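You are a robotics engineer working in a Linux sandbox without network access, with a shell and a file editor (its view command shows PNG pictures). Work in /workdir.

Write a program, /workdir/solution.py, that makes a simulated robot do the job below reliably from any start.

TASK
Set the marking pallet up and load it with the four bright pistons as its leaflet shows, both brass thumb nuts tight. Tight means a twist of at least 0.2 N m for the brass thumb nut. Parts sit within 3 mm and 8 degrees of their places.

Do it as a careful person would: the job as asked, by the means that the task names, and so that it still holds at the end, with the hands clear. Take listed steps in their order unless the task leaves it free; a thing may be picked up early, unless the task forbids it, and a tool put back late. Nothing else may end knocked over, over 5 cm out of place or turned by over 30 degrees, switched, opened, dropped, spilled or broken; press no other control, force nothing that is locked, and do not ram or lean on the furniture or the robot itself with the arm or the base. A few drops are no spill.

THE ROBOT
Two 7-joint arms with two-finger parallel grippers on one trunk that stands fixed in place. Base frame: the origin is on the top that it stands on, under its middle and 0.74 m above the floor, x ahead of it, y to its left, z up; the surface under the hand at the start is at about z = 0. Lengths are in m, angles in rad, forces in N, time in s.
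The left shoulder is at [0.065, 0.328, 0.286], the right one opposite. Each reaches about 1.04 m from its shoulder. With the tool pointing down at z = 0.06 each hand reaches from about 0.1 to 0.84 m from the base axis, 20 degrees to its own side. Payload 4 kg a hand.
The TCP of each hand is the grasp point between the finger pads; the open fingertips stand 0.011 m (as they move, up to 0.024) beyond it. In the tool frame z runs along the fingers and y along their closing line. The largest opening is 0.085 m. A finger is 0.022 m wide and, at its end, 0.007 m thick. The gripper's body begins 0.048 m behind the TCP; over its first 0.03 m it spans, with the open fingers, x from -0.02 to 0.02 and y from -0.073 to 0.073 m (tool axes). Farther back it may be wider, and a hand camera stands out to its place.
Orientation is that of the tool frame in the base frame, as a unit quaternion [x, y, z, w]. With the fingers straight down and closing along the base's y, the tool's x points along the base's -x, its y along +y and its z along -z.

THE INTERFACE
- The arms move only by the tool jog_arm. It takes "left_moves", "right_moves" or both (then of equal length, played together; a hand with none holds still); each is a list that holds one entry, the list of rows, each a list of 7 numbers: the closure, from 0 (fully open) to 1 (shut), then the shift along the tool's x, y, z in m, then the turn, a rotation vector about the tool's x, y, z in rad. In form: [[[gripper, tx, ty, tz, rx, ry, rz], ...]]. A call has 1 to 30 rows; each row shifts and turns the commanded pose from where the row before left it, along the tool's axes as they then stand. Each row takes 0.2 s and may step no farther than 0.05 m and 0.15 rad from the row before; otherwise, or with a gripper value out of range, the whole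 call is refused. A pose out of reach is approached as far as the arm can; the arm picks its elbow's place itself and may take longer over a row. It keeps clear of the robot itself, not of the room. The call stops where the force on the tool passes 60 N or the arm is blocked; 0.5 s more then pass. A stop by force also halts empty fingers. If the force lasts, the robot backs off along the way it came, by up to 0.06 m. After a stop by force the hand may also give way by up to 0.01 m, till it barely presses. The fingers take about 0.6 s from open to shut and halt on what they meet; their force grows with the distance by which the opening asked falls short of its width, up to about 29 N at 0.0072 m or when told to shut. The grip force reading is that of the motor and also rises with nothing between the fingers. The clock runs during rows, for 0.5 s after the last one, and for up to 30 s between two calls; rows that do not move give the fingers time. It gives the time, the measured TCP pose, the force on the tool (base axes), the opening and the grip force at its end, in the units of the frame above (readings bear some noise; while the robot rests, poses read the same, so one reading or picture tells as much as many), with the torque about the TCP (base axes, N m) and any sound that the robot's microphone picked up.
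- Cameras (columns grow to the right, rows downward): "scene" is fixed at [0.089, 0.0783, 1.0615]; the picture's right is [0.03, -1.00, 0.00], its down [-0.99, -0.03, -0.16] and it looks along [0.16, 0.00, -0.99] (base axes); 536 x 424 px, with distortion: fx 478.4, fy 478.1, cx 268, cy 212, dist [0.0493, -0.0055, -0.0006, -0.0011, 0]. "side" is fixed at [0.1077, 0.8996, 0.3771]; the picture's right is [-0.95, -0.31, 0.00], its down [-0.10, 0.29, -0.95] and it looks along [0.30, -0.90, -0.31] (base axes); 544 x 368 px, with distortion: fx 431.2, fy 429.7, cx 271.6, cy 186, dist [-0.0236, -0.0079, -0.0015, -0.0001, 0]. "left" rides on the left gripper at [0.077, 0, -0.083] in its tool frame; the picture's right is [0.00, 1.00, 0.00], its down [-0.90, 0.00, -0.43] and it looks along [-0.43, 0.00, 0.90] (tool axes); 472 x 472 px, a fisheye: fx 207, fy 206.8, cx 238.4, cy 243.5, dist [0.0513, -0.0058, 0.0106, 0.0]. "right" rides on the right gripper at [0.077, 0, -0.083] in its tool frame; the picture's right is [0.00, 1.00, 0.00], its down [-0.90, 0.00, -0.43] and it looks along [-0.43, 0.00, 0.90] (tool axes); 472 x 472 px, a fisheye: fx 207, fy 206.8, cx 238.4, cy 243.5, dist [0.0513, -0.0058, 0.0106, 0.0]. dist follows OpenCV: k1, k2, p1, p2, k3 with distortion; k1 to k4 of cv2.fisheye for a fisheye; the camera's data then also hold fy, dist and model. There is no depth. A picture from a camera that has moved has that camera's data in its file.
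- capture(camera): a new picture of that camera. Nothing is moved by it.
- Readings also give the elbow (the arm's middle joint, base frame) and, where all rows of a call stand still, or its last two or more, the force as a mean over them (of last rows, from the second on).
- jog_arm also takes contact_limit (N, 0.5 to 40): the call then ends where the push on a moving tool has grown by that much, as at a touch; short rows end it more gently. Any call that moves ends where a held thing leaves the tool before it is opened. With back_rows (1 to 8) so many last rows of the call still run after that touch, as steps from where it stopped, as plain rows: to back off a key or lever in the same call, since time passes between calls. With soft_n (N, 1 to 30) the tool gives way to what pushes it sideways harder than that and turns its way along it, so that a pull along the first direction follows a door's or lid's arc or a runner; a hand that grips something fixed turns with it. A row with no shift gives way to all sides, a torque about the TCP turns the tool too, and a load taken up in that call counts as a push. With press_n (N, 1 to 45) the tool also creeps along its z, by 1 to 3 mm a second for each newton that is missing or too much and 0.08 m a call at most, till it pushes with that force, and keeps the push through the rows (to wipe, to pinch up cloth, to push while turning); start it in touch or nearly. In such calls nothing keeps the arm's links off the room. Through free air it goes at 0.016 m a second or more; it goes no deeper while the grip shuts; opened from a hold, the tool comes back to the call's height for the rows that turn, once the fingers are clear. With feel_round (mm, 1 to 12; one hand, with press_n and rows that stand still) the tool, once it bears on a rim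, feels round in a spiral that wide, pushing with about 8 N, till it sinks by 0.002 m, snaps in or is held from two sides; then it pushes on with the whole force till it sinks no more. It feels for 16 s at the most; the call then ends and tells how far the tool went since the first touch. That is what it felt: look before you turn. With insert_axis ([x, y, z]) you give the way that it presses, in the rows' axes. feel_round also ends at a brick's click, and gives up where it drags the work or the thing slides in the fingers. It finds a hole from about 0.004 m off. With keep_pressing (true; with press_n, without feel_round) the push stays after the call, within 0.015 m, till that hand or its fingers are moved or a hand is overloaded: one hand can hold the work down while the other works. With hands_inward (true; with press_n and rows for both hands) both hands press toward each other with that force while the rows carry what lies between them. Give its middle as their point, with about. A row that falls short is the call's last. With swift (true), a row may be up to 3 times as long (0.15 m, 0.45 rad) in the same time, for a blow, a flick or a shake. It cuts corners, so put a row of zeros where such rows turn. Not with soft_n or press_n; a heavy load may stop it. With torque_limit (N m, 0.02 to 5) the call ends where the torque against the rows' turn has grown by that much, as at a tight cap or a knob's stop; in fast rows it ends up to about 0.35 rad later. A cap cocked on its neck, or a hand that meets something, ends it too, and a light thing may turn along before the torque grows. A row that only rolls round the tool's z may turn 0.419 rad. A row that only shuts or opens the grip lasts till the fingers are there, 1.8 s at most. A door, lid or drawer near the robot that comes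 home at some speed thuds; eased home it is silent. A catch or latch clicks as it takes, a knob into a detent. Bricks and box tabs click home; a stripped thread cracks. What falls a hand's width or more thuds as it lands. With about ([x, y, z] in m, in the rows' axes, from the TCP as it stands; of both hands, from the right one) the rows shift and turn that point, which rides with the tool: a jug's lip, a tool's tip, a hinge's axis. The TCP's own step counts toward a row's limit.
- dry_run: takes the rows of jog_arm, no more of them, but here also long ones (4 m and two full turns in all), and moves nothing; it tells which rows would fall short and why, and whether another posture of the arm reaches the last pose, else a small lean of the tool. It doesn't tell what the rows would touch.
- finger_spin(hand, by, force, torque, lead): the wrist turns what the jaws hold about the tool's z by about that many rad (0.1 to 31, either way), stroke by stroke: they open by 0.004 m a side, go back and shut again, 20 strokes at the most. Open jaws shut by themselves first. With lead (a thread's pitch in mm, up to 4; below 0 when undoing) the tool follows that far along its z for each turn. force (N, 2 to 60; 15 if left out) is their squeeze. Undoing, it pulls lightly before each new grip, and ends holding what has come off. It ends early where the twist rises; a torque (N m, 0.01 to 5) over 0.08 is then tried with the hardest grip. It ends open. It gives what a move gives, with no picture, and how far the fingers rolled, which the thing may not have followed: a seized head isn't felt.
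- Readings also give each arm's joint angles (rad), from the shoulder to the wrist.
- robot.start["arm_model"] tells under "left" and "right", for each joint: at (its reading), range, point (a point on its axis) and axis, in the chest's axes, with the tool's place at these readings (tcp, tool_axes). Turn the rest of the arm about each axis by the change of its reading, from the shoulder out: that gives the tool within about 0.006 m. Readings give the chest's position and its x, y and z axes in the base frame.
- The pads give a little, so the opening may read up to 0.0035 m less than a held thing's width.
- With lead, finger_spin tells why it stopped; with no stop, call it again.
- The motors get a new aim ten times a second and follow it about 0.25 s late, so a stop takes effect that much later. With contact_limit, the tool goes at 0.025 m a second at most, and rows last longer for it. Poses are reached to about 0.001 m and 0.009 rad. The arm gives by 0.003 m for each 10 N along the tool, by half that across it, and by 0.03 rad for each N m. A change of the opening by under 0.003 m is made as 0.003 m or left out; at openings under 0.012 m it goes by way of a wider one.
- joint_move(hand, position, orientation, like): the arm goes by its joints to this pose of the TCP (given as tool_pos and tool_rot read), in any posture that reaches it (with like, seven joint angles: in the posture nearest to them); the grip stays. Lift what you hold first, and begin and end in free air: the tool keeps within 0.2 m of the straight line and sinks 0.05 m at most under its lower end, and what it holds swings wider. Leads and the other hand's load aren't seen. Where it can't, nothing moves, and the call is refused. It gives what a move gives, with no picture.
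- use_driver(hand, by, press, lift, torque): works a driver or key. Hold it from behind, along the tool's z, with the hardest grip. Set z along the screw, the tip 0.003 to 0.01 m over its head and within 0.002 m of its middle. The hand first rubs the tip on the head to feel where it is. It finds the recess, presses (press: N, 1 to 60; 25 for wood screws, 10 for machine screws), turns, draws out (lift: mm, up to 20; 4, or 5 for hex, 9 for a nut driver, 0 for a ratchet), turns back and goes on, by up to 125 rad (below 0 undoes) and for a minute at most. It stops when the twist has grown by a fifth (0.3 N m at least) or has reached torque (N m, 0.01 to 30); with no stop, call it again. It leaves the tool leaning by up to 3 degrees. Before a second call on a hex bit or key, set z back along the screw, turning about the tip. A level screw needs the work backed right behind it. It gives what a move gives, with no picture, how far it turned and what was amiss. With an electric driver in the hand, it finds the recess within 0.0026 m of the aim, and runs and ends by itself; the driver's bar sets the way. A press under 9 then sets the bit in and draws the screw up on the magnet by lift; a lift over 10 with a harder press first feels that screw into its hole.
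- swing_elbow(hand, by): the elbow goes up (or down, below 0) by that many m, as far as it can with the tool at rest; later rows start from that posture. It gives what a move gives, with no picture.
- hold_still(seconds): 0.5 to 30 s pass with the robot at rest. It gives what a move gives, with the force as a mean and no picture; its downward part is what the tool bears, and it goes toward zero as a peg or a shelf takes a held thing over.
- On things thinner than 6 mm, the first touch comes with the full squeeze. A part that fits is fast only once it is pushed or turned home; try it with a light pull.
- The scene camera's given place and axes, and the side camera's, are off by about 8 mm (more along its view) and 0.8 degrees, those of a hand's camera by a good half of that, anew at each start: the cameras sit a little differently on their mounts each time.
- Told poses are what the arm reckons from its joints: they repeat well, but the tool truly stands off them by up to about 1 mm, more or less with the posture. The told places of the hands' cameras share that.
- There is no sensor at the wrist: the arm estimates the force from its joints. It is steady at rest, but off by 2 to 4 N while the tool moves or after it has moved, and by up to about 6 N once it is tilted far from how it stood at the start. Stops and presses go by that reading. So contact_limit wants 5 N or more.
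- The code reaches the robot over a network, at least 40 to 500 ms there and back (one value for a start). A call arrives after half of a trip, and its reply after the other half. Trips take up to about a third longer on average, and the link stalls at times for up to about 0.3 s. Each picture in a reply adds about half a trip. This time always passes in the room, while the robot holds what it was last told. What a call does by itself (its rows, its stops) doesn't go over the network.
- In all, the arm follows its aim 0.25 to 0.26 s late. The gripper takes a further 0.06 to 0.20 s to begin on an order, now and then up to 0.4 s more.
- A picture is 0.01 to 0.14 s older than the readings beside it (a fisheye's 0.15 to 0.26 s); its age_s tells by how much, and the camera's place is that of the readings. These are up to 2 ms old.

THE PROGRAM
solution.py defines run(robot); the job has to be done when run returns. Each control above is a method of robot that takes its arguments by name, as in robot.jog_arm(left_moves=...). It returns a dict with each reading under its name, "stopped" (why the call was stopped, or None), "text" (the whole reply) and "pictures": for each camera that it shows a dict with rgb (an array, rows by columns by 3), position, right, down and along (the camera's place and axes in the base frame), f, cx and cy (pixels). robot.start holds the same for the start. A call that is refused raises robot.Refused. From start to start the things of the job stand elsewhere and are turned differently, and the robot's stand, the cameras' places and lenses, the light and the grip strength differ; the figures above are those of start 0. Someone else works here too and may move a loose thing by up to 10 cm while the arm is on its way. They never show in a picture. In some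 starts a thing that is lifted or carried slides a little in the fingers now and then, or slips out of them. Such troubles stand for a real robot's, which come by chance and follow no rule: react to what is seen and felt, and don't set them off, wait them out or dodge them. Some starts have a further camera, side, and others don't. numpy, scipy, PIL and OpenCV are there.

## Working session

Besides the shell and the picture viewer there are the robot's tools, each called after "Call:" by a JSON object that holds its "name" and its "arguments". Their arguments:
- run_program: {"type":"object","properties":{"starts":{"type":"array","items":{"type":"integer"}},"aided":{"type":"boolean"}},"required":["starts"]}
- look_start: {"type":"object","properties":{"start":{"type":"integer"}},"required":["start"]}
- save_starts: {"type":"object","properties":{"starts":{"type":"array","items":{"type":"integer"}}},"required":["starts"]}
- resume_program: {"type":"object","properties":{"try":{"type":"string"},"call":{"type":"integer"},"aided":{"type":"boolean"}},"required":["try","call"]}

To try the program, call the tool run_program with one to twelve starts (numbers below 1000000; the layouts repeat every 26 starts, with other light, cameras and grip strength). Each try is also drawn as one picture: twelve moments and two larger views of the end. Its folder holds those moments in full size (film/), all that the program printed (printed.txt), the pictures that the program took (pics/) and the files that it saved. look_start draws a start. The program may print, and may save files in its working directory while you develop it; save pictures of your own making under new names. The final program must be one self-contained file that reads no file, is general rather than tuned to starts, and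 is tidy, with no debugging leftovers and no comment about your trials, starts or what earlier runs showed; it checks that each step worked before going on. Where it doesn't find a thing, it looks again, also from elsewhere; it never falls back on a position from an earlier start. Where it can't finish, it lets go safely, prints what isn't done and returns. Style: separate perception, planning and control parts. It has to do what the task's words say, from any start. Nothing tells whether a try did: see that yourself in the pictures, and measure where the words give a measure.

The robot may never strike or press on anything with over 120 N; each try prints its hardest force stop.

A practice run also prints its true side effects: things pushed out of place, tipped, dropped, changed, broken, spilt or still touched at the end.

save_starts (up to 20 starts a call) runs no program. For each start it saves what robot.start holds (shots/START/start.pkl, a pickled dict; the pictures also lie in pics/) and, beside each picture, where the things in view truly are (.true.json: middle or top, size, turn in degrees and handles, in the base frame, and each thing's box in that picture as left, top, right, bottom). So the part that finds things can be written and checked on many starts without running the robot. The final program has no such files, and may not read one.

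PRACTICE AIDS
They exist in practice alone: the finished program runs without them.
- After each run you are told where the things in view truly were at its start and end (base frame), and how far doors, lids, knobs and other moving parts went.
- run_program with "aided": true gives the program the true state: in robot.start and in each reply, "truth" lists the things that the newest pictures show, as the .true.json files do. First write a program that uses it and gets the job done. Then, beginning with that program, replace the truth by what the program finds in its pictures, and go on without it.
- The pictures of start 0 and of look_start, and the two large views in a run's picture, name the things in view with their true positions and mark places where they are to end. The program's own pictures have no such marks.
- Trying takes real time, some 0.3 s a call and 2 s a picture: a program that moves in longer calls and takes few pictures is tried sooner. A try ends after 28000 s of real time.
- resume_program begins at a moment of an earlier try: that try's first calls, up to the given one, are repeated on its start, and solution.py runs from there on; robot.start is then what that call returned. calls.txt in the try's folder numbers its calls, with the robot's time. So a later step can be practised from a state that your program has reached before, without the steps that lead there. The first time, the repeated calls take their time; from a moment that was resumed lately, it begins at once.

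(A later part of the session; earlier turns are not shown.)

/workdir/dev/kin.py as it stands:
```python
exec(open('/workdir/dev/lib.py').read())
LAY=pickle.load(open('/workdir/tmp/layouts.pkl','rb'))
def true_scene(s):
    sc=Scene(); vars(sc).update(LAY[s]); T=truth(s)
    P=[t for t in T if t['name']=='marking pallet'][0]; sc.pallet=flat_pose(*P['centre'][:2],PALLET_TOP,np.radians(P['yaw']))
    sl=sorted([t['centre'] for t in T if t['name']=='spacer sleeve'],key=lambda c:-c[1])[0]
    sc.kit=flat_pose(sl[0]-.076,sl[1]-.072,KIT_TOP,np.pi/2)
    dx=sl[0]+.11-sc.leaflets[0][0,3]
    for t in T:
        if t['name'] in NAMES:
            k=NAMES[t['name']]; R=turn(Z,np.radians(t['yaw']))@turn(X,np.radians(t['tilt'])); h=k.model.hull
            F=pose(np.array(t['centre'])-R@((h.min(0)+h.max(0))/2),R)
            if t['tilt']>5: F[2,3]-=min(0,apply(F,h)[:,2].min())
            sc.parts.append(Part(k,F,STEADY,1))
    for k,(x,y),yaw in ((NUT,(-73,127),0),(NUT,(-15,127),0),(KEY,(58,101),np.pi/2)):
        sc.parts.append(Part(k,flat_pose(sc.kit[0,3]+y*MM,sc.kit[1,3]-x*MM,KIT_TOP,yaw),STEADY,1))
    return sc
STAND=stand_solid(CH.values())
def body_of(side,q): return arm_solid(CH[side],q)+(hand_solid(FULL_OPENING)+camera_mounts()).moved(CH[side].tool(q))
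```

```bash
cd /workdir; cat dev/hooks.py dev/replay.py dev/lib.py dev/sub.py dev/plan.py
```

```text
# ---------------- dev hooks ----------------
import pickle, time, sys, os, traceback
np.set_printoptions(precision=3, suppress=True, linewidth=220)
def show(F): return '(%.1f %.1f %.1f) yaw %.1f tilt %.1f' % (*(F[:3, 3] * 1000), np.degrees(yaw_of(F)), np.degrees(tilt_of(F)))
def rel(A, B):
    D = inverse(A) @ B
    return 'd %s r %s' % ((D[:3, 3] * 1000).round(1), np.degrees(rotvec(D[:3, :3])).round(1))
DEV = dict(n=0, job=None)
class Recorder:
    def __init__(s, robot):
        s._r, s.Refused, s.start = robot, robot.Refused, robot.start
        s.f = type(robot).__name__ != 'Fake'
        s.dump('start', {}, robot.start)
    def dump(s, name, kw, r):
        if not s.f: return
        if isinstance(r, dict):
            r = dict(r); r['pictures'] = {c: {**p, 'rgb': int(np.asarray(p['rgb']).sum())} for c, p in r.get('pictures', {}).items()}
        with open('log_%02d.pkl' % (DEV['n'] // 150), 'ab') as f: pickle.dump((name, kw, r), f)
    def __getattr__(s, name):
        def call(**kw):
            DEV['n'] += 1
            try: r = getattr(s._r, name)(**kw)
            except s.Refused as e:
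                s.dump(name, kw, str(e)); print('  #%d REFUSED' % DEV['n'], name, e); raise
            s.dump(name, kw, r)
            if name == 'capture': print('  #%d capture' % DEV['n']); return r
            side = kw.get('hand') or ('left' if 'left_moves' in kw else 'right')
            extra = ' | '.join(l.replace('the force on the tool changed by as much as was asked; the commanded pose now lies on the row\'s line, as far along as the tool got', 'TOUCH').replace(' (left hand)', '').replace('the left tool went since the first touch', 'went') for l in r['text'].split('\n') if not l.startswith(('time', 'left_', 'right_', 'chest', 'right joints', 'left joints')))
            opts = {k: v for k, v in kw.items() if k not in ('hand', 'position', 'orientation', 'like', 'left_moves', 'right_moves', 'insert_axis')}
            p = np.array(r[side + '_tool_pos']) * 1000
            aim = [a for a in DEV['job'].scout.rig.arms if a.side == side][0].aim
            err = (p - aim[:3, 3] * 1000).round(1) if name == 'jog_arm' else ''
            print('  #%d %s %s %s %s e%s F%s op %.1f t %.0f %s' % (DEV['n'], side[0], name[:5], opts or '', p.round(1), err, np.array(r[side + '_ft_force']), r[side + '_opening'] * 1000, r['time'], extra))
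            return r
        return call
def trace(cls, name, after=None, before=None):
    f = getattr(cls, name)
    def g(*a, **k):
        if before: before(*a, **k)
        t = time.process_time(); r = f(*a, **k)
        if after: after(r, time.process_time() - t, *a, **k)
        return r
    setattr(cls, name, g)
def ptxt(p): return '%s %s sc %.2f gr %.2f %s' % (p.kind.name, show(p.frame), p.score, p.grain * 1000, 'S' if p.spread is STEADY else 'L')
def before_update(sc, view, focus=None): DEV['parts'] = list(sc.parts); DEV['old'] = None if focus is None else focus.frame
def after_update(r, t, sc, view, focus=None):
    for p in sc.parts:
        if p not in DEV['parts']: print('     + ' + ptxt(p))
    for p in DEV['parts']:
        if p not in sc.parts: print('     - ' + ptxt(p))
    if focus is not None: print('     focus', ptxt(focus), rel(DEV['old'], focus.frame))
    if t > 3: print('     update %.1f s' % t)
trace(Scene, 'update', after_update, before_update)
trace(Scene, 'find_held', lambda r, t, sc, v, k, tool, hold: print('     held sup %.2f n %d' % (r.support, r.counts[0]), 'shift', ((apply(r.frame, k.model.middle) - apply(hold, k.model.middle)) * 1000).round(1), 'rot', np.degrees(rotvec(r.frame[:3, :3] @ hold[:3, :3].T)).round(1)))
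trace(Scene, 'fit_loaded_pallet', lambda r, t, sc, v, F, reaches: reaches and print('     pallet sup %.2f n %d' % (r.support, r.counts[0]), rel(sc.pallet, r.frame)))
trace(Handler, 'felt_twist', lambda r, t, *a: print('== TWIST %.3f' % r))
trace(Scout, 'inspect', None, lambda s: print('== INSPECT'))
trace(Scene, 'find_seated', lambda r, t, sc, v, k, F, *a: print('     seated', ptxt(r), 'vs release', rel(F, r.frame), 'vs goal', min((rel(sc.pallet @ g, k.twin(r.frame, sc.pallet @ g)) for g in k.goals if norm((sc.pallet @ g - r.frame)[:2, 3]) < .02), default='')))
trace(Scene, 'tab_hole', lambda r, t, sc, v, p: print('     tab hole off by', ((r - p) * 1000).round(1)))
trace(Handler, 'choose', lambda r, t, j, p: print('== PICK', ptxt(p), r[0].side, 'cost %.1f pitch %.0f' % (r[1].cost, 180 - np.degrees(tilt_of(r[1].hold))), 'goal' if r[1].target.goal is not None else 'STAGE', '%.1fs' % t))
trace(Planner, 'placing', lambda r, t, *a: print('== PUT', None if r is None else '%s cost %.1f' % (show(r.tool @ r.hold), r.cost)))
trace(Scout, 'calibrate', lambda r, t, j, a: print('== mount', show(a.mount), 'pallet', show(j.scene.pallet)))
trace(Scout, 'survey', lambda r, t, j: print('== SURVEY\n' + '\n'.join('     ' + ptxt(p) for p in sorted(j.scene.parts, key=lambda p: p.kind.name))))
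def save_state(j, kind):
    insp, j = j.inspected, j.scout
    if not j.rig.robot.f: return
    sc = j.scene
    st = dict(n=DEV['n'], start={k: v for k, v in DEV['start'].items() if k != 'pictures'}, arm=j.arm.side, ground={k: getattr(sc.ground, k).astype(bool) for k in ('bare', 'filled', 'searched')}, clutter=vars(sc.clutter),
              scene={k: getattr(sc, k) for k in ('pallet', 'kit', 'leaflets', 'bench_end', 'changed')}, inspected=insp,
              arms={a.side: dict(mount=a.mount, rest=a.rest, closure=a.closure, aim=a.aim) for a in j.rig.arms},
              parts=[(STEPS.index(p.kind), p.frame, p.spread is STEADY, p.score, p.grain, [i for i, g in enumerate(p.kind.goals) if g is p.goal]) for p in sc.parts])
    pickle.dump(st, open('state_%03d.pkl' % DEV['n'], 'wb')); print('== STATE', DEV['n'], kind.name)
trace(Job, 'advance', None, save_state)
_run, _init = run, Job.__init__
def init(j, robot):
    _init(j, robot); DEV['job'] = j
Job.__init__ = init
def load_state(j):
    st, sc = DEV['state'], j.scene
    DEV['job'].inspected = st.get('inspected')
    vars(sc).update(st['scene']); vars(sc.ground).update(st['ground']); sc.ground.filled = sc.ground.filled.astype(int); sc.clutter = Solid(**st['clutter'])
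    for a in j.rig.arms:
        vars(a).update(st['arms'][a.side])
        if a.side == st['arm']: j.arm = a
    for k, F, steady, score, grain, g in st['parts']:
        sc.parts.append(Part(STEPS[k], F, STEADY if steady else LEANING, score, 0, grain, STEPS[k].goals[g[0]] if g else None))
def run(robot):
    DEV['start'] = robot.start
    if RESUME:
        st = DEV['state'] = pickle.load(open(RESUME, 'rb')); DEV['n'] = st['n']
        robot.start.setdefault('arm_model', st['start']['arm_model']); robot.start.setdefault('pictures', {})
        Scout.survey = load_state
    t = time.time()
    try: _run(Recorder(robot))
    except Exception: print('CRASH'); traceback.print_exc(file=sys.stdout)
    print('real %.0f s cpu %.0f s calls %d' % (time.time() - t, time.process_time(), DEV['n']))
"""exec this, then: job=replay('runs/009_start17', upto=N, src=False). Uses the run's own solution.py unless src=True."""
import sys,pickle,glob,os,time,io,contextlib
sys.path.insert(0,'/workdir')
import numpy as np, cv2
class End(BaseException): pass
PICS={}
def load_log(d):
    out=[]
    for g in sorted(glob.glob(d+'/log_*.pkl')):
        f=open(g,'rb')
        while True:
            try: out.append(pickle.load(f))
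            except Exception: break
    for g in glob.glob(d+'/pics/*.png'): PICS[int(cv2.imread(g).sum())]=g
    return out
def decode(r):
    r=dict(r); r['pictures']={c:{**p,'rgb':cv2.imread(PICS[p['rgb']])[...,::-1].copy()} for c,p in r.get('pictures',{}).items()}; return r
class Fake:
    replay=1
    class Refused(Exception): pass
    def __init__(s,d,upto): s.log=load_log(d); s.start=decode(s.log[0][2]); s.i=0; s.upto=upto
    def __getattr__(s,name):
        def call(**kw):
            s.i+=1
            if s.i>=len(s.log) or DEV['n']>s.upto: raise End
            n,k,r=s.log[s.i]
            if n!=name: print('DIVERGED at',DEV['n'],n,name); raise End
            if isinstance(r,str): raise s.Refused(r)
            return decode(r)
        return call
def load_code(d,src=False):
    text=open(d+'/solution.py').read()
    if src:
        import build; text=build.source()+text[text.index('\nRESUME ='):]
    exec(compile(text,'sol','exec'),globals())
    lib=open('/workdir/dev/lib.py').read()
    exec(lib[lib.index('def crop('):],globals())
def play(d,upto=10**6,quiet=True):
    with contextlib.redirect_stdout(io.StringIO() if quiet else sys.stdout):
        try: run(Fake(d,upto))
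        except End: pass
        except Trouble as e: print('TROUBLE',e,file=sys.stderr)
    return DEV['job']
import glob,pickle,sys,json,time
sys.path.insert(0,"/workdir"); from tools_truth import truth,start
for f in sorted(glob.glob('/workdir/src/*.py')): exec(compile(open(f).read(),f,'exec'))
np.set_printoptions(precision=3,suppress=True,linewidth=200)
def rec(f):
    d=pickle.load(open(f,'rb')); v=View(d['pic'],robot_of(d['r'],eye=d['pic']['position'])); v.tool=d['T']; v.op=d['op']; v.hand=hand_solid(d['op']).moved(d['T']); v.r=d['r']; return v
S0=start(0); CH={s:Chain(S0['arm_model'][s],S0['chest position']) for s in('left','right')}
def robot_of(r,eye):
    out=stand_solid(CH.values())
    for s in CH:
        T=pose(r[s+'_tool_pos'],Rotation.from_quat(r[s+'_tool_rot']).as_matrix())
        out+=arm_solid(CH[s],np.array(r[s+'_joint angles']))+(hand_solid(r[s+'_opening'])+camera_mounts()).moved(T)
    return out[out.distances(np.array(eye,float))>.012]
def start_views(s):
    r=start(s); return [View(p,robot_of(r,p['position'])) for p in r['pictures'].values()]
def crop(v,c,half,n=450,gamma=1):
    uv=v.project(c); h=half/v.pixel_size(c); s=n/(2*h)
    M=np.array([[s,0,n/2-s*uv[0]],[0,s,n/2-s*uv[1]]])
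    im=cv2.warpAffine(v.rgb,M,(n,n),flags=cv2.INTER_CUBIC)
    return (255*np.clip(im/255,0,1)**gamma).astype(np.uint8)[...,::-1].copy(),M
def overlay(v,model,F,blockers,half=None,n=450,gamma=.7,c=None):
    im,M=crop(v,apply(F,model.middle) if c is None else c,half or model.radius*1.15,n,gamma)
    e=find_edges(v,model,F,blockers,1.5)
    for p,h,t in zip(v.project(e.points)@M[:,:2].T+M[:,2],e.hits(),e.weights>.5):
        cv2.circle(im,(int(p[0]*8),int(p[1]*8)),12 if t else 8,((0,255,0) if t else (255,255,0)) if h>.5 else (255,0,255),-1,cv2.LINE_AA,3)
    return im
def grid(ims,cols):
    ims=list(ims)
    while len(ims)%cols: ims.append(np.zeros_like(ims[0]))
    return np.vstack([np.hstack(ims[i:i+cols]) for i in range(0,len(ims),cols)])
def show(F): return '(%.1f %.1f %.1f) yaw %.1f tilt %.1f'%(*(F[:3,3]*1000),np.degrees(yaw_of(F)),np.degrees(tilt_of(F)))
def dims(make,x0,obs,free=None,rounds=4,spread=(3,3,3,3,3,10),prior=2.0):
    """obs: list of [frame, sights, spread?]; refine the sizes x and all frames"""
    x=np.array(x0,float); free=list(range(len(x))) if free is None else free
    for it in range(rounds):
        m=make(x); rows=[];res=[];W=[]; sp=[np.full(len(free),prior)]
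        for k,o in enumerate(obs):
            s=o[2] if len(o)>2 else spread
            o[0]=fit_edges(m,o[0],o[1],s,(2,1.5) if it else (4,3,2,1.5)).frame
            sp.append(np.r_[np.array(s[:3])*MM,np.radians(s[3:])]+1e-7)
            for v,b in o[1]:
                e=find_edges(v,m,o[0],b,2 if it<2 else 1.5)
                if not len(e.points): continue
                J=np.zeros((len(e.points),len(free)+6*len(obs))); J[:,len(free)+6*k:len(free)+6*k+6]=e.jacobian(pose(apply(o[0],m.middle)))
                from scipy.spatial import cKDTree
                eye=apply(inverse(o[0]),v.eye)
                allp=lambda m:np.vstack([m.creases[0],m.solid.flanks(eye,m.spacing)[0]]+[k.points for k in m.marks])
                P0=allp(m); idx=cKDTree(P0).query(apply(inverse(o[0]),e.points))[1]
                for j,i in enumerate(free):
                    for h in (1e-4,-1e-4):
                        y=x.copy(); y[i]+=h; P1=allp(make(y))
                        if len(P1)==len(P0): J[:,j]=(((P1-P0)[idx]@o[0][:3,:3].T)*e.slopes).sum(1)/h; break
                rows.append(J);res.append(e.offsets);W.append(e.found)
        sp=np.concatenate(sp); J=np.vstack(rows); r=np.concatenate(res); W=np.concatenate(W)
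        st=robust_step(J,r,W,sp,0*sp,.8 if it<2 else .5); x[free]+=st[:len(free)]
        for k,o in enumerate(obs):
            A=pose(apply(o[0],m.middle)); o[0]=A@twist(st[len(free)+6*k:len(free)+6*k+6])@inverse(A)@o[0]
    sd=np.sqrt(np.diag(np.linalg.inv((J.T*W/.25)@J+np.diag(sp**-2.))))[:len(free)]
    print('dims',np.round(x,2),'\n  sd',np.round(sd,2),'res',np.median(np.abs(r-J@st)[W>.5]).round(3)); return x
NAMES={'blue spigot':BLUE_SPIGOT,'red spigot':RED_SPIGOT,'index pin':PIN,'wide bright piston':WIDE_PISTON,'narrow bright piston':NARROW_PISTON,'spacer sleeve':SLEEVE,'mask plate':MASK}
def bbox_centre(p):
    h=p.kind.model.hull; return apply(p.frame,(h.min(0)+h.max(0))/2)
def compare(parts,things):
    things=[t for t in things if t['name'] in NAMES]; used=set()
    for p in sorted(parts,key=lambda p:p.kind.name):
        c=bbox_centre(p); m=[(norm(c-t['centre']),i) for i,t in enumerate(things) if NAMES[t['name']] is p.kind]
        txt=''
        if m:
            d,i=min(m); t=things[i]
            if d<.03:
                used.add(i); dy=wrap(np.degrees(yaw_of(p.frame))-t['yaw'],360/p.kind.symmetry) if p.kind.symmetry else 0
                txt='err %s yaw %.1f tilt %.1f'%(((c-t['centre'])*1000).round(1),dy,np.degrees(tilt_of(p.frame))-t['tilt'])
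            else: txt='FALSE'
        print('   %-14s %s sc %.2f gr %.2f %s %s'%(p.kind.name,show(p.frame),p.score,p.grain*1000,'S' if p.spread==STEADY else 'L',txt))
    for i,t in enumerate(things):
        if i not in used: print('   MISSED',t['name'],t['centre'],t['tilt'])
def unpk(x):
    t,d=x
    if t=='V':
        v=View.__new__(View); vars(v).update(d); v.rgb=v.rgb.astype(np.float32); v.layers={}; v.open=None; v.blockers=Solid(); v.valid=(np.hypot(*(np.indices((472,472))-v.centre[::-1,None,None]))<=239).astype(np.float32); return v
    return Solid(**d) if t=='S' else d
def load_obs(f): return [[[unpk(x) for x in r] for r in L] for L in pickle.load(open(f,'rb'))]
def sub(f,a,b):
    f='/workdir/'+f; s=open(f).read(); assert s.count(a)==1,(f,a,s.count(a)); open(f,'w').write(s.replace(a,b))
def cut(f,a,b,new):
    f='/workdir/'+f; s=open(f).read(); assert s.count(a)==1,(f,a,s.count(a)); i=s.index(a); j=s.index(b,i+1) if b else len(s); open(f,'w').write(s[:i]+new+s[j:])
"""python3 dev/plan.py s1 s2 ...: plans the whole job on the true scene"""
exec(open('/workdir/dev/kin.py').read())
class R0:
    def __init__(s,n): s.start=start(n)
def fake(s):
    sc=true_scene(s); scout=Scout.__new__(Scout); scout.rig=Rig(R0(s)); scout.scene=sc
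    sp=sc.ground.spots; sc.ground.bare[...,0]=(sp[...,1]<sc.bench_end)&(sp[...,1]>sc.bench_end-.8)&(sp[...,0]<.6)
    for a in scout.rig.arms: a.rest=a.posture=rest_posture(a.chain,sc.obstacles()+scout.rig.stand)
    scout.arm=scout.rig.arms[0]
    return sc,scout,Handler(scout)
def plan_job(s):
    sc,scout,h=fake(s); out=[]; t0=time.time()
    for _ in range(30):
        k=sc.next_kind()
        if not k: break
        if not sc.loose(k): out.append(k.name[:3]+':none'); sc.parts.append(Part(k,sc.pallet@sc.open_goals(k)[0],STEADY,1,goal=sc.open_goals(k)[0])); continue
        p=sc.loose(k)[0]; t=time.time()
        try: arm,st,T=h.choose(p)
        except Trouble as e: out.append(k.name[:3]+':FAIL'); p.goal=sc.open_goals(k)[0]; p.frame=sc.pallet@p.goal; continue
        scout.arm=arm; d=scout.planner(arm,p).placing(k,st.hold,T); arm.posture=d.entry
        p.frame=d.tool@d.hold; p.goal=d.target.goal
        out.append('%s:%s%.1f/p%.0f%s%s%s'%(k.name[:3],arm.side[0],st.cost,180-np.degrees(tilt_of(st.hold)),'x'*int(k.width_in(st.hold)!=k.width),'' if p.goal is not None else '>'+show(p.frame),'(%.0fs)'%(time.time()-t) if time.time()-t>4 else ''))
    print(s,' '.join(out),'%.0fs'%(time.time()-t0),flush=True)
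if __name__=='__main__' and len(sys.argv)>1:
    for s in sys.argv[1:]: plan_job(int(s))
```

```bash
cd /workdir; ls runs | tail -15; for s in 2 5 8 13; do echo "--- $s"; ls runs/021_start$s | head -30 | tr '\n' ' '; tail -3 runs/021_start$s/printed.txt | cut -c1-200; ls runs/021_start$s/pics | wc -l; done
```

```text
020_start10
020_start4
020_start6
021_start13
021_start14
021_start18
021_start19
021_start2
021_start20
021_start25
021_start4
021_start5
021_start6
021_start8
021_start9
--- 2
calls.txt film film.png log_00.pkl pics printed.txt solution.py state_044.pkl state_048.pkl state_055.pkl state_075.pkl state_095.pkl   #99 l jog_a  [118.2 664.4 121.8] e[ 0.2  0.1 -0.2] F[ 1.1 -1.8 -0.7] op 38.4 t 296 
  #100 l jog_a {'contact_limit': 9} [104.6 658.1  53. ] e[ 0.1 -0.1 -0.6] F[ 1.2 -1.3  0.1] op 38.4 t 300 
  #101 capture
62
--- 5
calls.txt film film.png log_00.pkl log_01.pkl pics printed.txt solution.py state_041.pkl state_052.pkl state_084.pkl state_106.pkl state_128.pkl state_136.pkl state_166.pkl state_189.pkl   #193 l jog_a  [198.2 585.2 117.2] e[ 0.1 -0.1 -0.2] F[ 2.5 -0.4 -0.8] op 39.5 t 465 
  #194 l jog_a {'contact_limit': 9} [190.9 578.3  48. ] e[-0.3 -0.1 -0.1] F[1.9 0.7 0.6] op 39.5 t 468 
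  #195 capture
102
--- 8
calls.txt film film.png log_00.pkl pics printed.txt solution.py state_026.pkl state_046.pkl   #50 l jog_a  [325.3 564.3 127.2] e[0.3 1.  0.3] F[ 2.1 -1.1  1.5] op 40.7 t 136 
  #51 l jog_a {'contact_limit': 9} [324.5 563.3  56.2] e[-0.5 -0.  -0.7] F[1.  1.3 1.5] op 40.7 t 140 
  #52 capture
38
--- 13
calls.txt film film.png log_00.pkl log_01.pkl pics printed.txt solution.py state_023.pkl state_032.pkl state_039.pkl state_047.pkl state_070.pkl state_090.pkl state_110.pkl state_130.pkl state_152.pkl   #153 l joint  [446.  583.2 114. ] e F[ 0.7 -0.4 -1. ] op 22.8 t 367 
  #154 l jog_a  [446.1 583.1 114.1] e[ 0.2 -0.  -0.1] F[ 1.6 -1.5 -0.6] op 39.5 t 369 
  #155 capture
88
```

```bash
cd /workdir; grep -v "^  #\|held sup\|pallet sup\|== STATE\|focus" runs/021_start25/printed.txt | cut -c1-220 | tail -130
```

```text
== PUT (307.7 354.9 31.0) yaw 177.0 tilt 0.0 cost 0.4
== PUT (420.0 480.0 0.0) yaw 150.9 tilt 0.0 cost 0.3
     seated narrow piston (420.5 479.4 1.2) yaw 150.8 tilt 0.3 sc 0.92 gr 0.93 S vs release d [-0.2  0.8  0.7] r [-0.6  0.1 -0.1] vs goal 
== INSPECT
     seated red spigot (308.0 355.0 17.1) yaw 178.1 tilt 0.1 sc 0.56 gr 1.20 S vs release d [-0.2 -0.3 -0.7] r [0.  0.1 1.5] vs goal d [-0.1 -0.2 -0.9] r [0.  0.1 1.1]
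     seated red spigot (308.5 354.7 17.3) yaw 178.7 tilt 0.0 sc 0.56 gr 1.19 S vs release d [-0.7 -0.  -0.5] r [-0.   0.   2.1] vs goal d [-0.6  0.  -0.7] r [-0.   0.   1.7]
     seated index pin (389.8 392.5 23.9) yaw -2.8 tilt 0.2 sc 0.89 gr 1.22 S vs release d [-0.5 -0.5 -0.2] r [ 0.  -0.1 -0. ] vs goal d [ 0.2  0.1 -0.1] r [-0.2  0.1  0. ]
     seated index pin (390.2 392.6 24.0) yaw -2.9 tilt 0.2 sc 0.88 gr 1.22 S vs release d [-0.2 -0.4 -0.1] r [-0.  -0.1 -0. ] vs goal d [-0.2 -0.1 -0. ] r [-0.2  0.1 -0. ]
     seated index pin (380.5 228.3 24.0) yaw -47.3 tilt 0.2 sc 0.86 gr 1.21 S vs release d [-0.  -0.7 -0.1] r [ 0.1 -0.1  0. ] vs goal d [-0.9 -0.5 -0. ] r [-0.1 -0.2 -0. ]
     seated index pin (381.0 228.5 24.0) yaw -47.3 tilt 0.2 sc 0.86 gr 1.22 S vs release d [ 0.2 -0.2 -0.1] r [ 0.1 -0.1  0. ] vs goal d [-0.3 -0.3  0. ] r [-0.  -0.2  0. ]
     seated index pin (312.3 397.6 23.9) yaw -33.6 tilt 0.4 sc 0.70 gr 1.22 S vs release d [0.1 0.5 0.1] r [-0.2  0.1  0.1] vs goal d [-2.1 -0.9 -0.1] r [ 0.1 -0.4 -0. ]
     seated index pin (312.3 397.9 23.9) yaw -33.6 tilt 0.5 sc 0.81 gr 1.22 S vs release d [-0.1  0.8  0.1] r [-0.3  0.2  0.1] vs goal d [-2.1 -1.2 -0.1] r [ 0.1 -0.5 -0. ]
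     seated index pin (301.6 234.1 23.9) yaw -92.7 tilt 0.1 sc 0.77 gr 1.22 S vs release d [-1.9 -0.3 -0.4] r [-0.1  0.  -0. ] vs goal d [ 0.1  1.2 -0.1] r [-0.1  0.1 -0. ]
     seated index pin (301.8 233.7 23.9) yaw -92.7 tilt 0.1 sc 0.77 gr 1.22 S vs release d [-1.6 -0.1 -0.4] r [-0.1  0.  -0. ] vs goal d [ 0.3  0.8 -0.1] r [-0.   0.1  0. ]
     seated wide piston (388.0 351.6 23.5) yaw -3.2 tilt 0.4 sc 0.61 gr 1.17 S vs release d [ 0.2  0.3 -0.5] r [ 0.3 -0.2 -0.1] vs goal d [-0.1 -1.  -0.5] r [-0.4  0.  -0.1]
     seated wide piston (388.2 351.4 23.9) yaw -3.3 tilt 0.5 sc 0.57 gr 1.17 S vs release d [0.4 0.2 0. ] r [ 0.4 -0.4 -0.2] vs goal d [-0.3 -0.9 -0.1] r [-0.5  0.1 -0.2]
     seated wide piston (304.0 275.2 23.3) yaw -3.2 tilt 0.4 sc 0.56 gr 1.17 S vs release d [ 0.4  0.5 -0.8] r [ 0.  -0.1 -0.1] vs goal d [ 0.3  0.3 -0.7] r [ 0.4 -0.  -0.2]
     seated wide piston (304.1 275.1 23.4) yaw -3.1 tilt 0.1 sc 0.50 gr 1.17 S vs release d [ 0.5  0.4 -0.6] r [-0.3 -0.1  0.1] vs goal d [ 0.3  0.2 -0.6] r [ 0.1 -0.  -0. ]
     seated narrow piston (383.0 270.6 31.2) yaw -3.1 tilt 0.2 sc 0.43 gr 1.13 S vs release d [-0.4  0.6  0.3] r [-0.4  0.  -0.1] vs goal d [-0.6 -0.1  0.2] r [ 0.  -0.2 -0. ]
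     seated narrow piston (383.3 270.4 31.0) yaw -3.1 tilt 0.3 sc 0.64 gr 1.14 S vs release d [-0.   0.5 -0. ] r [-0.3  0.  -0.1] vs goal d [-0.2 -0.3 -0. ] r [ 0.1 -0.2 -0. ]
== PICK narrow piston (420.5 479.3 1.2) yaw 150.6 tilt 0.3 sc 0.96 gr 0.76 S left cost 0.7 pitch 8 goal 0.8s
== PUT (307.9 354.8 31.0) yaw -3.0 tilt 0.0 cost 0.7
== PUT (307.8 354.9 31.0) yaw -3.0 tilt 0.0 cost 0.5
== PUT (307.7 354.9 31.0) yaw -3.0 tilt 0.0 cost 0.8
     seated narrow piston (306.1 355.5 30.9) yaw -3.0 tilt 0.6 sc 0.72 gr 0.87 S vs release d [-1.4  0.4 -0.1] r [-0.1  0.6 -0. ] vs goal d [ 1.4 -0.4 -0.1] r [ 0.1 -0.6 -0. ]
== PICK key (409.6 593.9 20.0) yaw 88.6 tilt 0.0 sc 0.69 gr 0.80 S left cost 1.0 pitch 8 goal 1.0s
the key is not where it was seen
== PICK key (411.2 624.2 31.3) yaw 91.1 tilt 77.1 sc 0.79 gr 0.71 L left cost 4.1 pitch 30 goal 0.6s
the fingers did not shut on the key
== PICK key (412.6 625.5 36.9) yaw 87.2 tilt 80.8 sc 0.72 gr 0.67 L left cost 4.4 pitch 22 goal 0.4s
the key is not where it was seen
== PICK key (410.6 592.4 20.0) yaw 90.5 tilt 0.0 sc 0.67 gr 0.61 S left cost 1.2 pitch 8 goal 0.4s
== PUT (263.7 401.5 18.0) yaw -3.0 tilt 0.0 cost 0.8
     seated key (264.3 401.5 17.8) yaw -4.5 tilt 0.1 sc 0.70 gr 0.93 S vs release d [ 0.3  0.2 -0.2] r [-0.1  0.  -1.5] vs goal d [-0.3 -0.2 -0.2] r [ 0.1 -0.  -1.5]
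== PICK spacer sleeve (388.2 672.3 20.0) yaw -1.2 tilt 0.0 sc 0.96 gr 0.47 S left cost 0.3 pitch 0 goal 0.6s
== PUT (433.4 308.2 18.0) yaw -49.3 tilt 0.0 cost 0.3
     seated spacer sleeve (432.7 308.8 17.6) yaw -49.7 tilt 0.1 sc 0.84 gr 0.98 S vs release d [-1.  -0.5 -0.4] r [-0.1  0.1  0. ] vs goal d [ 1.1 -0.4 -0.4] r [-0.  -0.1  0. ]
== PICK spacer sleeve (387.8 720.3 20.0) yaw -0.7 tilt 0.0 sc 1.03 gr 0.61 S left cost 0.8 pitch 15 goal 1.4s
== PUT (257.9 317.6 18.0) yaw 71.4 tilt 0.0 cost 0.7
     seated spacer sleeve (256.9 317.6 17.6) yaw 71.4 tilt 0.1 sc 0.88 gr 0.93 S vs release d [-0.4  1.  -0.4] r [ 0.1  0.  -0. ] vs goal d [ 1.1  0.1 -0.4] r [ 0.  -0.1  0. ]
== INSPECT
     seated index pin (389.7 392.5 23.9) yaw -2.9 tilt 0.2 sc 0.89 gr 1.22 S vs release d [-0.6 -0.6 -0.2] r [ 0.  -0.1 -0. ] vs goal d [ 0.3  0.1 -0.1] r [-0.2  0.1 -0. ]
     seated index pin (389.9 392.0 23.9) yaw -2.9 tilt 0.2 sc 0.87 gr 1.21 S vs release d [-0.3 -1.  -0.2] r [ 0.  -0.1 -0. ] vs goal d [ 0.   0.6 -0.1] r [-0.2  0.1 -0. ]
     seated index pin (380.3 228.3 24.0) yaw -47.3 tilt 0.2 sc 0.86 gr 1.21 S vs release d [-0.  -0.9 -0.1] r [ 0.1 -0.1  0. ] vs goal d [-1.  -0.6  0. ] r [-0.1 -0.2 -0. ]
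     seated index pin (380.8 228.5 24.0) yaw -47.3 tilt 0.2 sc 0.86 gr 1.21 S vs release d [ 0.1 -0.4 -0.1] r [ 0.1 -0.1  0. ] vs goal d [-0.5 -0.4 -0. ] r [-0.  -0.2  0. ]
     seated index pin (310.7 397.8 24.0) yaw -33.8 tilt 0.2 sc 0.22 gr 1.22 S vs release d [-1.3 -0.2  0.2] r [ 0.  0. -0.] vs goal d [-0.5 -1.   0. ] r [-0.1 -0.2  0. ]
     seated index pin (310.9 398.3 24.1) yaw -33.7 tilt 0.3 sc 0.15 gr 1.21 S vs release d [-1.4  0.3  0.3] r [-0.  0.  0.] vs goal d [-0.7 -1.5  0.1] r [-0.  -0.3  0. ]
     seated index pin (301.2 233.9 24.0) yaw -92.7 tilt 0.1 sc 0.75 gr 1.22 S vs release d [-1.6 -0.6 -0.3] r [-0.1  0.  -0. ] vs goal d [-0.2  0.8 -0. ] r [-0.   0.1 -0. ]
     seated index pin (301.6 233.7 23.9) yaw -92.7 tilt 0.1 sc 0.78 gr 1.21 S vs release d [-1.5 -0.2 -0.3] r [-0.1  0.  -0. ] vs goal d [ 0.2  0.7 -0.1] r [-0.   0.1  0. ]
     seated wide piston (387.8 351.4 23.5) yaw -3.2 tilt 0.4 sc 0.66 gr 1.17 S vs release d [ 0.1  0.2 -0.5] r [ 0.3 -0.2 -0.1] vs goal d [ 0.  -0.8 -0.5] r [-0.4 -0.1 -0.1]
     seated wide piston (388.0 351.4 23.5) yaw -3.3 tilt 0.5 sc 0.61 gr 1.16 S vs release d [ 0.3  0.2 -0.4] r [ 0.3 -0.6 -0.3] vs goal d [-0.2 -0.8 -0.5] r [-0.4  0.4 -0.3]
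     seated wide piston (303.8 275.1 23.2) yaw -3.2 tilt 0.4 sc 0.59 gr 1.17 S vs release d [ 0.3  0.3 -0.9] r [-0.  -0.1 -0.1] vs goal d [ 0.2  0.1 -0.8] r [ 0.4 -0.1 -0.2]
     seated wide piston (303.6 275.1 23.1) yaw -3.1 tilt 0.5 sc 0.52 gr 1.16 S vs release d [ 0.1  0.3 -1. ] r [ 0.1  0.1 -0. ] vs goal d [ 0.   0.1 -0.9] r [ 0.5  0.2 -0.1]
     seated narrow piston (383.0 270.6 31.2) yaw -3.2 tilt 0.4 sc 0.51 gr 1.13 S vs release d [-0.3  0.5  0.2] r [-0.3 -0.1 -0.2] vs goal d [-0.5 -0.2  0.2] r [ 0.1 -0.4 -0.2]
     seated narrow piston (383.3 270.6 30.8) yaw -3.1 tilt 0.6 sc 0.63 gr 1.13 S vs release d [-0.   0.6 -0.2] r [-0.  -0.2 -0.1] vs goal d [-0.2 -0.2 -0.2] r [ 0.3 -0.4 -0.1]
     seated narrow piston (306.6 355.1 31.1) yaw -3.3 tilt 0.6 sc 0.59 gr 1.14 S vs release d [ 0.1 -0.2  0.2] r [ 0.2 -0.  -0.2] vs goal d [ 1.3 -0.1  0.1] r [-0.1 -0.6 -0.2]
     seated narrow piston (306.9 354.9 31.3) yaw -3.0 tilt 0.8 sc 0.52 gr 1.13 S vs release d [ 0.4 -0.5  0.4] r [-0.1  0.2  0. ] vs goal d [1.  0.1 0.3] r [ 0.2 -0.7  0. ]
     seated key (264.5 401.3 17.7) yaw -5.1 tilt 0.1 sc 0.72 gr 1.31 S vs release d [-0.  -0.2 -0.1] r [ 0.2 -0.1 -0.6] vs goal d [-0.2  0.  -0.3] r [-0.   0.1 -2.1]
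     seated key (264.8 401.3 17.7) yaw -7.6 tilt 0.2 sc 0.79 gr 1.29 S vs release d [ 0.2 -0.1 -0.1] r [ 0.2 -0.1 -3. ] vs goal d [-0.5 -0.  -0.3] r [-0.1  0.1 -4.5]
     seated spacer sleeve (433.2 308.7 17.4) yaw -49.7 tilt 0.0 sc 0.86 gr 1.23 S vs release d [ 0.4  0.5 -0.2] r [ 0.1 -0.1  0. ] vs goal d [ 0.4 -0.5 -0.6] r [ 0. -0.  0.]
     seated spacer sleeve (433.1 308.6 17.5) yaw -49.7 tilt 0.1 sc 0.84 gr 1.24 S vs release d [ 0.4  0.5 -0.1] r [ 0.  -0.1  0. ] vs goal d [ 0.5 -0.5 -0.5] r [ 0.1 -0.  -0. ]
     seated spacer sleeve (256.1 317.5 17.3) yaw 71.4 tilt 0.2 sc 0.88 gr 1.25 S vs release d [-0.2  0.6 -0.3] r [ 0.1  0.  -0. ] vs goal d [ 1.7  0.1 -0.7] r [ 0.  -0.2  0. ]
     seated spacer sleeve (256.4 317.4 17.3) yaw 71.4 tilt 0.2 sc 0.88 gr 1.24 S vs release d [-0.2  0.3 -0.2] r [ 0.1  0.  -0. ] vs goal d [ 1.5  0.2 -0.7] r [ 0.  -0.2 -0. ]
     + index pin (338.1 410.3 20.5) yaw 83.0 tilt 93.1 sc 0.73 gr 1.31 L
== PICK index pin (338.7 408.9 25.0) yaw 80.4 tilt 90.5 sc 0.84 gr 0.82 L left cost 7.7 pitch 72 goal 1.0s
the index pin is not where it was seen
== INSPECT
     seated index pin (389.7 392.5 23.9) yaw -2.9 tilt 0.2 sc 0.90 gr 1.21 S vs release d [-0.6 -0.5 -0.2] r [ 0.  -0.1 -0. ] vs goal d [ 0.2  0.1 -0.1] r [-0.2  0.1 -0. ]
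     seated index pin (389.9 392.3 23.9) yaw -2.9 tilt 0.2 sc 0.87 gr 1.22 S vs release d [-0.4 -0.7 -0.2] r [ 0.  -0.1 -0. ] vs goal d [ 0.   0.3 -0.1] r [-0.2  0.1 -0. ]
     seated index pin (380.4 228.3 24.0) yaw -47.3 tilt 0.2 sc 0.87 gr 1.21 S vs release d [ 0.1 -0.7 -0.1] r [ 0.1 -0.1  0. ] vs goal d [-0.8 -0.6  0. ] r [-0.1 -0.2 -0. ]
     seated index pin (380.6 228.6 23.9) yaw -47.3 tilt 0.2 sc 0.85 gr 1.22 S vs release d [-0.  -0.4 -0.2] r [ 0.1 -0.1  0. ] vs goal d [-0.6 -0.3 -0.1] r [-0.1 -0.2 -0. ]
     seated index pin (301.4 234.1 23.9) yaw -92.7 tilt 0.1 sc 0.75 gr 1.22 S vs release d [-1.8 -0.4 -0.3] r [-0.1  0.  -0. ] vs goal d [-0.   1.  -0.1] r [-0.1  0.1  0. ]
     seated index pin (301.8 233.9 23.9) yaw -92.7 tilt 0.1 sc 0.80 gr 1.21 S vs release d [-1.6  0.  -0.4] r [-0.1 -0.  -0. ] vs goal d [ 0.4  0.8 -0.1] r [-0.1  0.1 -0. ]
     seated wide piston (387.8 351.4 23.8) yaw -3.2 tilt 0.4 sc 0.64 gr 1.16 S vs release d [ 0.1  0.1 -0.2] r [ 0.3 -0.2 -0.2] vs goal d [-0.1 -0.7 -0.2] r [-0.4 -0.  -0.2]
     seated wide piston (387.9 351.5 23.8) yaw -3.3 tilt 0.6 sc 0.60 gr 1.17 S vs release d [ 0.3  0.2 -0.2] r [ 0.4 -0.5 -0.2] vs goal d [-0.2 -0.8 -0.2] r [-0.5  0.3 -0.2]
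     seated wide piston (303.8 275.2 23.1) yaw -3.2 tilt 0.5 sc 0.56 gr 1.17 S vs release d [ 0.3  0.4 -0.9] r [ 0.1 -0.  -0.1] vs goal d [ 0.2  0.2 -0.9] r [ 0.5  0.1 -0.2]
     seated wide piston (303.8 275.4 23.3) yaw -3.2 tilt 0.4 sc 0.51 gr 1.16 S vs release d [ 0.3  0.6 -0.7] r [ 0.1 -0.  -0. ] vs goal d [ 0.2  0.4 -0.7] r [ 0.4  0.  -0.1]
     seated narrow piston (383.0 270.5 31.1) yaw -3.1 tilt 0.3 sc 0.50 gr 1.13 S vs release d [-0.3  0.4  0.1] r [-0.3 -0.  -0.2] vs goal d [-0.5 -0.3  0.1] r [ 0.  -0.3 -0.1]
     seated narrow piston (383.2 270.6 30.6) yaw -3.1 tilt 0.3 sc 0.66 gr 1.14 S vs release d [-0.1  0.5 -0.4] r [-0.2  0.  -0.1] vs goal d [-0.3 -0.2 -0.4] r [ 0.2 -0.3 -0. ]
     seated narrow piston (306.6 355.0 31.2) yaw -3.0 tilt 0.5 sc 0.59 gr 1.13 S vs release d [ 0.2 -0.3  0.3] r [-0.  -0.1  0.1] vs goal d [ 1.2 -0.   0.2] r [ 0.2 -0.5  0.1]
     seated narrow piston (306.7 355.1 31.1) yaw -3.1 tilt 0.8 sc 0.37 gr 1.13 S vs release d [ 0.3 -0.2  0.2] r [ 0.   0.2 -0. ] vs goal d [ 1.1 -0.2  0.1] r [ 0.1 -0.8 -0. ]
     seated key (264.7 401.3 17.7) yaw -5.7 tilt 0.2 sc 0.73 gr 1.30 S vs release d [ 0.1 -0.1 -0.1] r [ 0.2 -0.2 -1.1] vs goal d [-0.4 -0.  -0.3] r [-0.1  0.1 -2.6]
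     seated key (264.8 401.4 17.7) yaw -6.3 tilt 0.2 sc 0.77 gr 1.29 S vs release d [ 0.2 -0.  -0.1] r [ 0.2 -0.1 -1.8] vs goal d [-0.5 -0.1 -0.3] r [-0.1  0.1 -3.3]
     seated spacer sleeve (433.2 308.7 17.5) yaw -49.7 tilt 0.1 sc 0.83 gr 1.23 S vs release d [ 0.4  0.6 -0.2] r [-0.  -0.2  0. ] vs goal d [ 0.4 -0.5 -0.5] r [ 0.1 -0.   0. ]
     seated spacer sleeve (433.2 308.8 17.5) yaw -49.7 tilt 0.0 sc 0.86 gr 1.24 S vs release d [ 0.4  0.6 -0.2] r [ 0.1 -0.1  0. ] vs goal d [ 0.4 -0.6 -0.5] r [ 0. -0. -0.]
     seated spacer sleeve (256.3 317.5 17.4) yaw 71.3 tilt 0.2 sc 0.89 gr 1.24 S vs release d [-0.1  0.4 -0.2] r [ 0.1 -0.  -0. ] vs goal d [ 1.5  0.1 -0.6] r [-0.  -0.2 -0. ]
     seated spacer sleeve (256.4 317.6 17.4) yaw 71.3 tilt 0.2 sc 0.88 gr 1.24 S vs release d [-0.   0.3 -0.2] r [ 0.2 -0.  -0. ] vs goal d [ 1.4  0.  -0.6] r [-0.1 -0.2 -0. ]
== PICK index pin (333.9 410.1 19.5) yaw 77.8 tilt 92.2 sc 0.76 gr 0.93 L left cost 11.0 pitch 90 STAGE 12.0s
the index pin is not where it was seen
== INSPECT
     seated index pin (389.7 392.4 23.9) yaw -2.9 tilt 0.2 sc 0.91 gr 1.22 S vs release d [-0.6 -0.6 -0.2] r [ 0.  -0.1 -0. ] vs goal d [ 0.3  0.2 -0.1] r [-0.2  0.1 -0. ]
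     seated index pin (390.0 392.5 23.9) yaw -2.9 tilt 0.2 sc 0.88 gr 1.22 S vs release d [-0.3 -0.5 -0.2] r [ 0.  -0.1 -0. ] vs goal d [-0.   0.1 -0.1] r [-0.2  0.1 -0. ]
     seated index pin (380.3 228.4 24.0) yaw -47.3 tilt 0.2 sc 0.87 gr 1.21 S vs release d [-0.  -0.8 -0.1] r [ 0.1 -0.1  0. ] vs goal d [-0.9 -0.5 -0. ] r [-0.1 -0.2  0. ]
     seated index pin (380.8 228.5 24.0) yaw -47.3 tilt 0.2 sc 0.86 gr 1.22 S vs release d [ 0.2 -0.4 -0.1] r [ 0.1 -0.1  0. ] vs goal d [-0.5 -0.4 -0. ] r [-0.1 -0.2 -0. ]
     seated index pin (301.3 233.9 23.9) yaw -92.7 tilt 0.1 sc 0.73 gr 1.22 S vs release d [-1.6 -0.5 -0.3] r [-0.1  0.  -0. ] vs goal d [-0.1  0.8 -0.1] r [-0.   0.1  0. ]
     seated index pin (301.8 234.1 23.9) yaw -92.7 tilt 0.1 sc 0.80 gr 1.21 S vs release d [-1.9  0.  -0.4] r [-0.1  0.  -0. ] vs goal d [ 0.4  1.1 -0.1] r [-0.1  0.1  0. ]
     seated wide piston (387.8 351.5 23.5) yaw -3.2 tilt 0.5 sc 0.65 gr 1.17 S vs release d [ 0.1  0.2 -0.4] r [ 0.4 -0.1 -0.2] vs goal d [ 0.  -0.8 -0.5] r [-0.5 -0.1 -0.2]
     seated wide piston (388.1 351.5 23.8) yaw -3.3 tilt 0.7 sc 0.62 gr 1.17 S vs release d [ 0.4  0.2 -0.1] r [ 0.5 -0.5 -0.2] vs goal d [-0.3 -0.8 -0.2] r [-0.6  0.3 -0.2]
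     seated wide piston (303.9 275.2 23.2) yaw -3.2 tilt 0.5 sc 0.55 gr 1.17 S vs release d [ 0.4  0.4 -0.8] r [ 0.1 -0.  -0.1] vs goal d [ 0.2  0.2 -0.8] r [ 0.5  0.  -0.2]
     seated wide piston (303.7 275.4 23.3) yaw -3.2 tilt 0.5 sc 0.51 gr 1.16 S vs release d [ 0.2  0.6 -0.7] r [ 0.1  0.  -0. ] vs goal d [ 0.1  0.4 -0.7] r [ 0.5  0.1 -0.1]
     seated narrow piston (382.9 270.7 31.4) yaw -3.2 tilt 0.3 sc 0.42 gr 1.13 S vs release d [-0.4  0.6  0.4] r [-0.3 -0.  -0.2] vs goal d [-0.6 -0.1  0.4] r [ 0.  -0.3 -0.1]
     seated narrow piston (383.4 270.5 30.7) yaw -3.1 tilt 0.3 sc 0.68 gr 1.14 S vs release d [ 0.1  0.5 -0.3] r [-0.2  0.  -0.1] vs goal d [-0.1 -0.3 -0.3] r [ 0.2 -0.2 -0. ]
     seated narrow piston (306.6 355.0 31.2) yaw -3.2 tilt 0.6 sc 0.60 gr 1.14 S vs release d [ 0.2 -0.3  0.3] r [ 0.1  0.  -0.1] vs goal d [ 1.2 -0.   0.2] r [ 0.1 -0.6 -0.1]
     seated narrow piston (306.9 355.1 31.2) yaw -2.9 tilt 0.8 sc 0.45 gr 1.13 S vs release d [ 0.5 -0.2  0.3] r [-0.3  0.2  0.2] vs goal d [ 0.9 -0.1  0.2] r [ 0.4 -0.7  0.2]
     seated key (264.5 401.2 17.7) yaw -4.2 tilt 0.1 sc 0.75 gr 1.31 S vs release d [-0.  -0.3 -0.1] r [ 0.1 -0.1  0.3] vs goal d [-0.2  0.1 -0.3] r [-0.   0.1 -1.1]
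     seated key (264.6 401.6 17.8) yaw -6.5 tilt 0.1 sc 0.75 gr 1.29 S vs release d [ 0.   0.1 -0. ] r [ 0.2 -0.1 -2. ] vs goal d [-0.3 -0.3 -0.2] r [-0.   0.1 -3.5]
     seated spacer sleeve (433.5 308.7 17.5) yaw -49.7 tilt 0.1 sc 0.81 gr 1.23 S vs release d [ 0.6  0.7 -0.2] r [ 0.1  0.  -0. ] vs goal d [ 0.1 -0.5 -0.5] r [-0.1 -0.1  0. ]
     seated spacer sleeve (433.3 308.8 17.5) yaw -49.7 tilt 0.1 sc 0.86 gr 1.24 S vs release d [ 0.4  0.7 -0.1] r [-0.  -0.1  0. ] vs goal d [ 0.3 -0.6 -0.5] r [ 0.1 -0.1  0. ]
     seated spacer sleeve (256.1 317.4 17.4) yaw 71.4 tilt 0.1 sc 0.87 gr 1.25 S vs release d [-0.2  0.5 -0.2] r [0.1 0.1 0. ] vs goal d [ 1.7  0.2 -0.6] r [ 0.1 -0.1 -0. ]
     seated spacer sleeve (256.4 317.5 17.3) yaw 71.4 tilt 0.2 sc 0.88 gr 1.24 S vs release d [-0.1  0.3 -0.2] r [ 0.1  0.1 -0. ] vs goal d [ 1.4  0.1 -0.7] r [ 0.  -0.2 -0. ]
== PICK index pin (338.3 409.0 25.4) yaw 69.4 tilt 92.0 sc 0.79 gr 0.91 L left cost 11.8 pitch 72 STAGE 15.5s
== PUT (440.0 498.0 6.9) yaw 0.3 tilt 90.0 cost 9.7
     seated index pin (441.6 499.1 4.3) yaw -1.0 tilt 90.1 sc 0.76 gr 0.86 L vs release d [1.1 0.1 0.4] r [-0.1 -1.7 -0. ] vs goal 
== PICK index pin (441.7 499.5 6.9) yaw 0.2 tilt 81.6 sc 0.86 gr 0.87 L left cost 5.0 pitch 60 goal 1.2s
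== PUT (310.2 397.1 24.0) yaw -2.3 tilt 0.0 cost 3.9
     tab hole off by [ 0.2 -0.1 -0.4]
     seated index pin (310.7 397.7 22.9) yaw -2.2 tilt 0.1 sc 0.65 gr 0.67 S vs release d [ 0.8  0.6 -1.1] r [-0.   0.1 -0. ] vs goal d [-0.8 -0.6 -1.1] r [ 0.  -0.1 -0. ]
== PICK mask plate (415.7 87.0 0.0) yaw 167.1 tilt 0.0 sc 1.04 gr 1.05 S left cost 0.6 pitch 0 goal 0.8s
== PUT (346.1 314.9 70.5) yaw 177.6 tilt 0.0 cost 0.3
     seated mask plate (345.4 312.8 70.0) yaw 176.9 tilt 0.2 sc 0.78 gr 0.86 S vs release d [ 0.7  2.2 -0.5] r [-0.2 -0.  -0.7] vs goal d [ 0.7  2.2 -0.5] r [-0.2 -0.  -0.7]
== PICK thumb nut (436.2 664.0 20.0) yaw 0.2 tilt 0.0 sc 0.99 gr 0.93 S left cost 0.5 pitch 0 goal 0.6s
== PUT (433.1 308.6 73.5) yaw -50.2 tilt 0.0 cost 0.3
== TWIST 0.500
     seated thumb nut (432.8 307.4 73.4) yaw 144.3 tilt 0.0 sc 0.77 gr 0.87 S vs release d [-0.1  1.2 -0.1] r [-0.  0. -0.] vs goal d [ 0.6  1.1 -0.1] r [-0.  0.  0.]
== PICK thumb nut (435.9 719.6 20.0) yaw 1.1 tilt 0.0 sc 0.76 gr 0.53 S left cost 1.2 pitch 8 goal 0.4s
== PUT (257.5 317.5 73.5) yaw 105.1 tilt 0.0 cost 0.8
     seated thumb nut (258.6 316.7 74.2) yaw -81.6 tilt 0.1 sc 0.78 gr 0.95 S vs release d [1.  0.9 0.7] r [ 0.  -0.1 -0. ] vs goal d [-1.1  0.8  0.7] r [0.1 0.1 0. ]
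a thumb nut does not get tight
Not done: 1 x thumb nut
real 3941 s cpu 270 s calls 882
```

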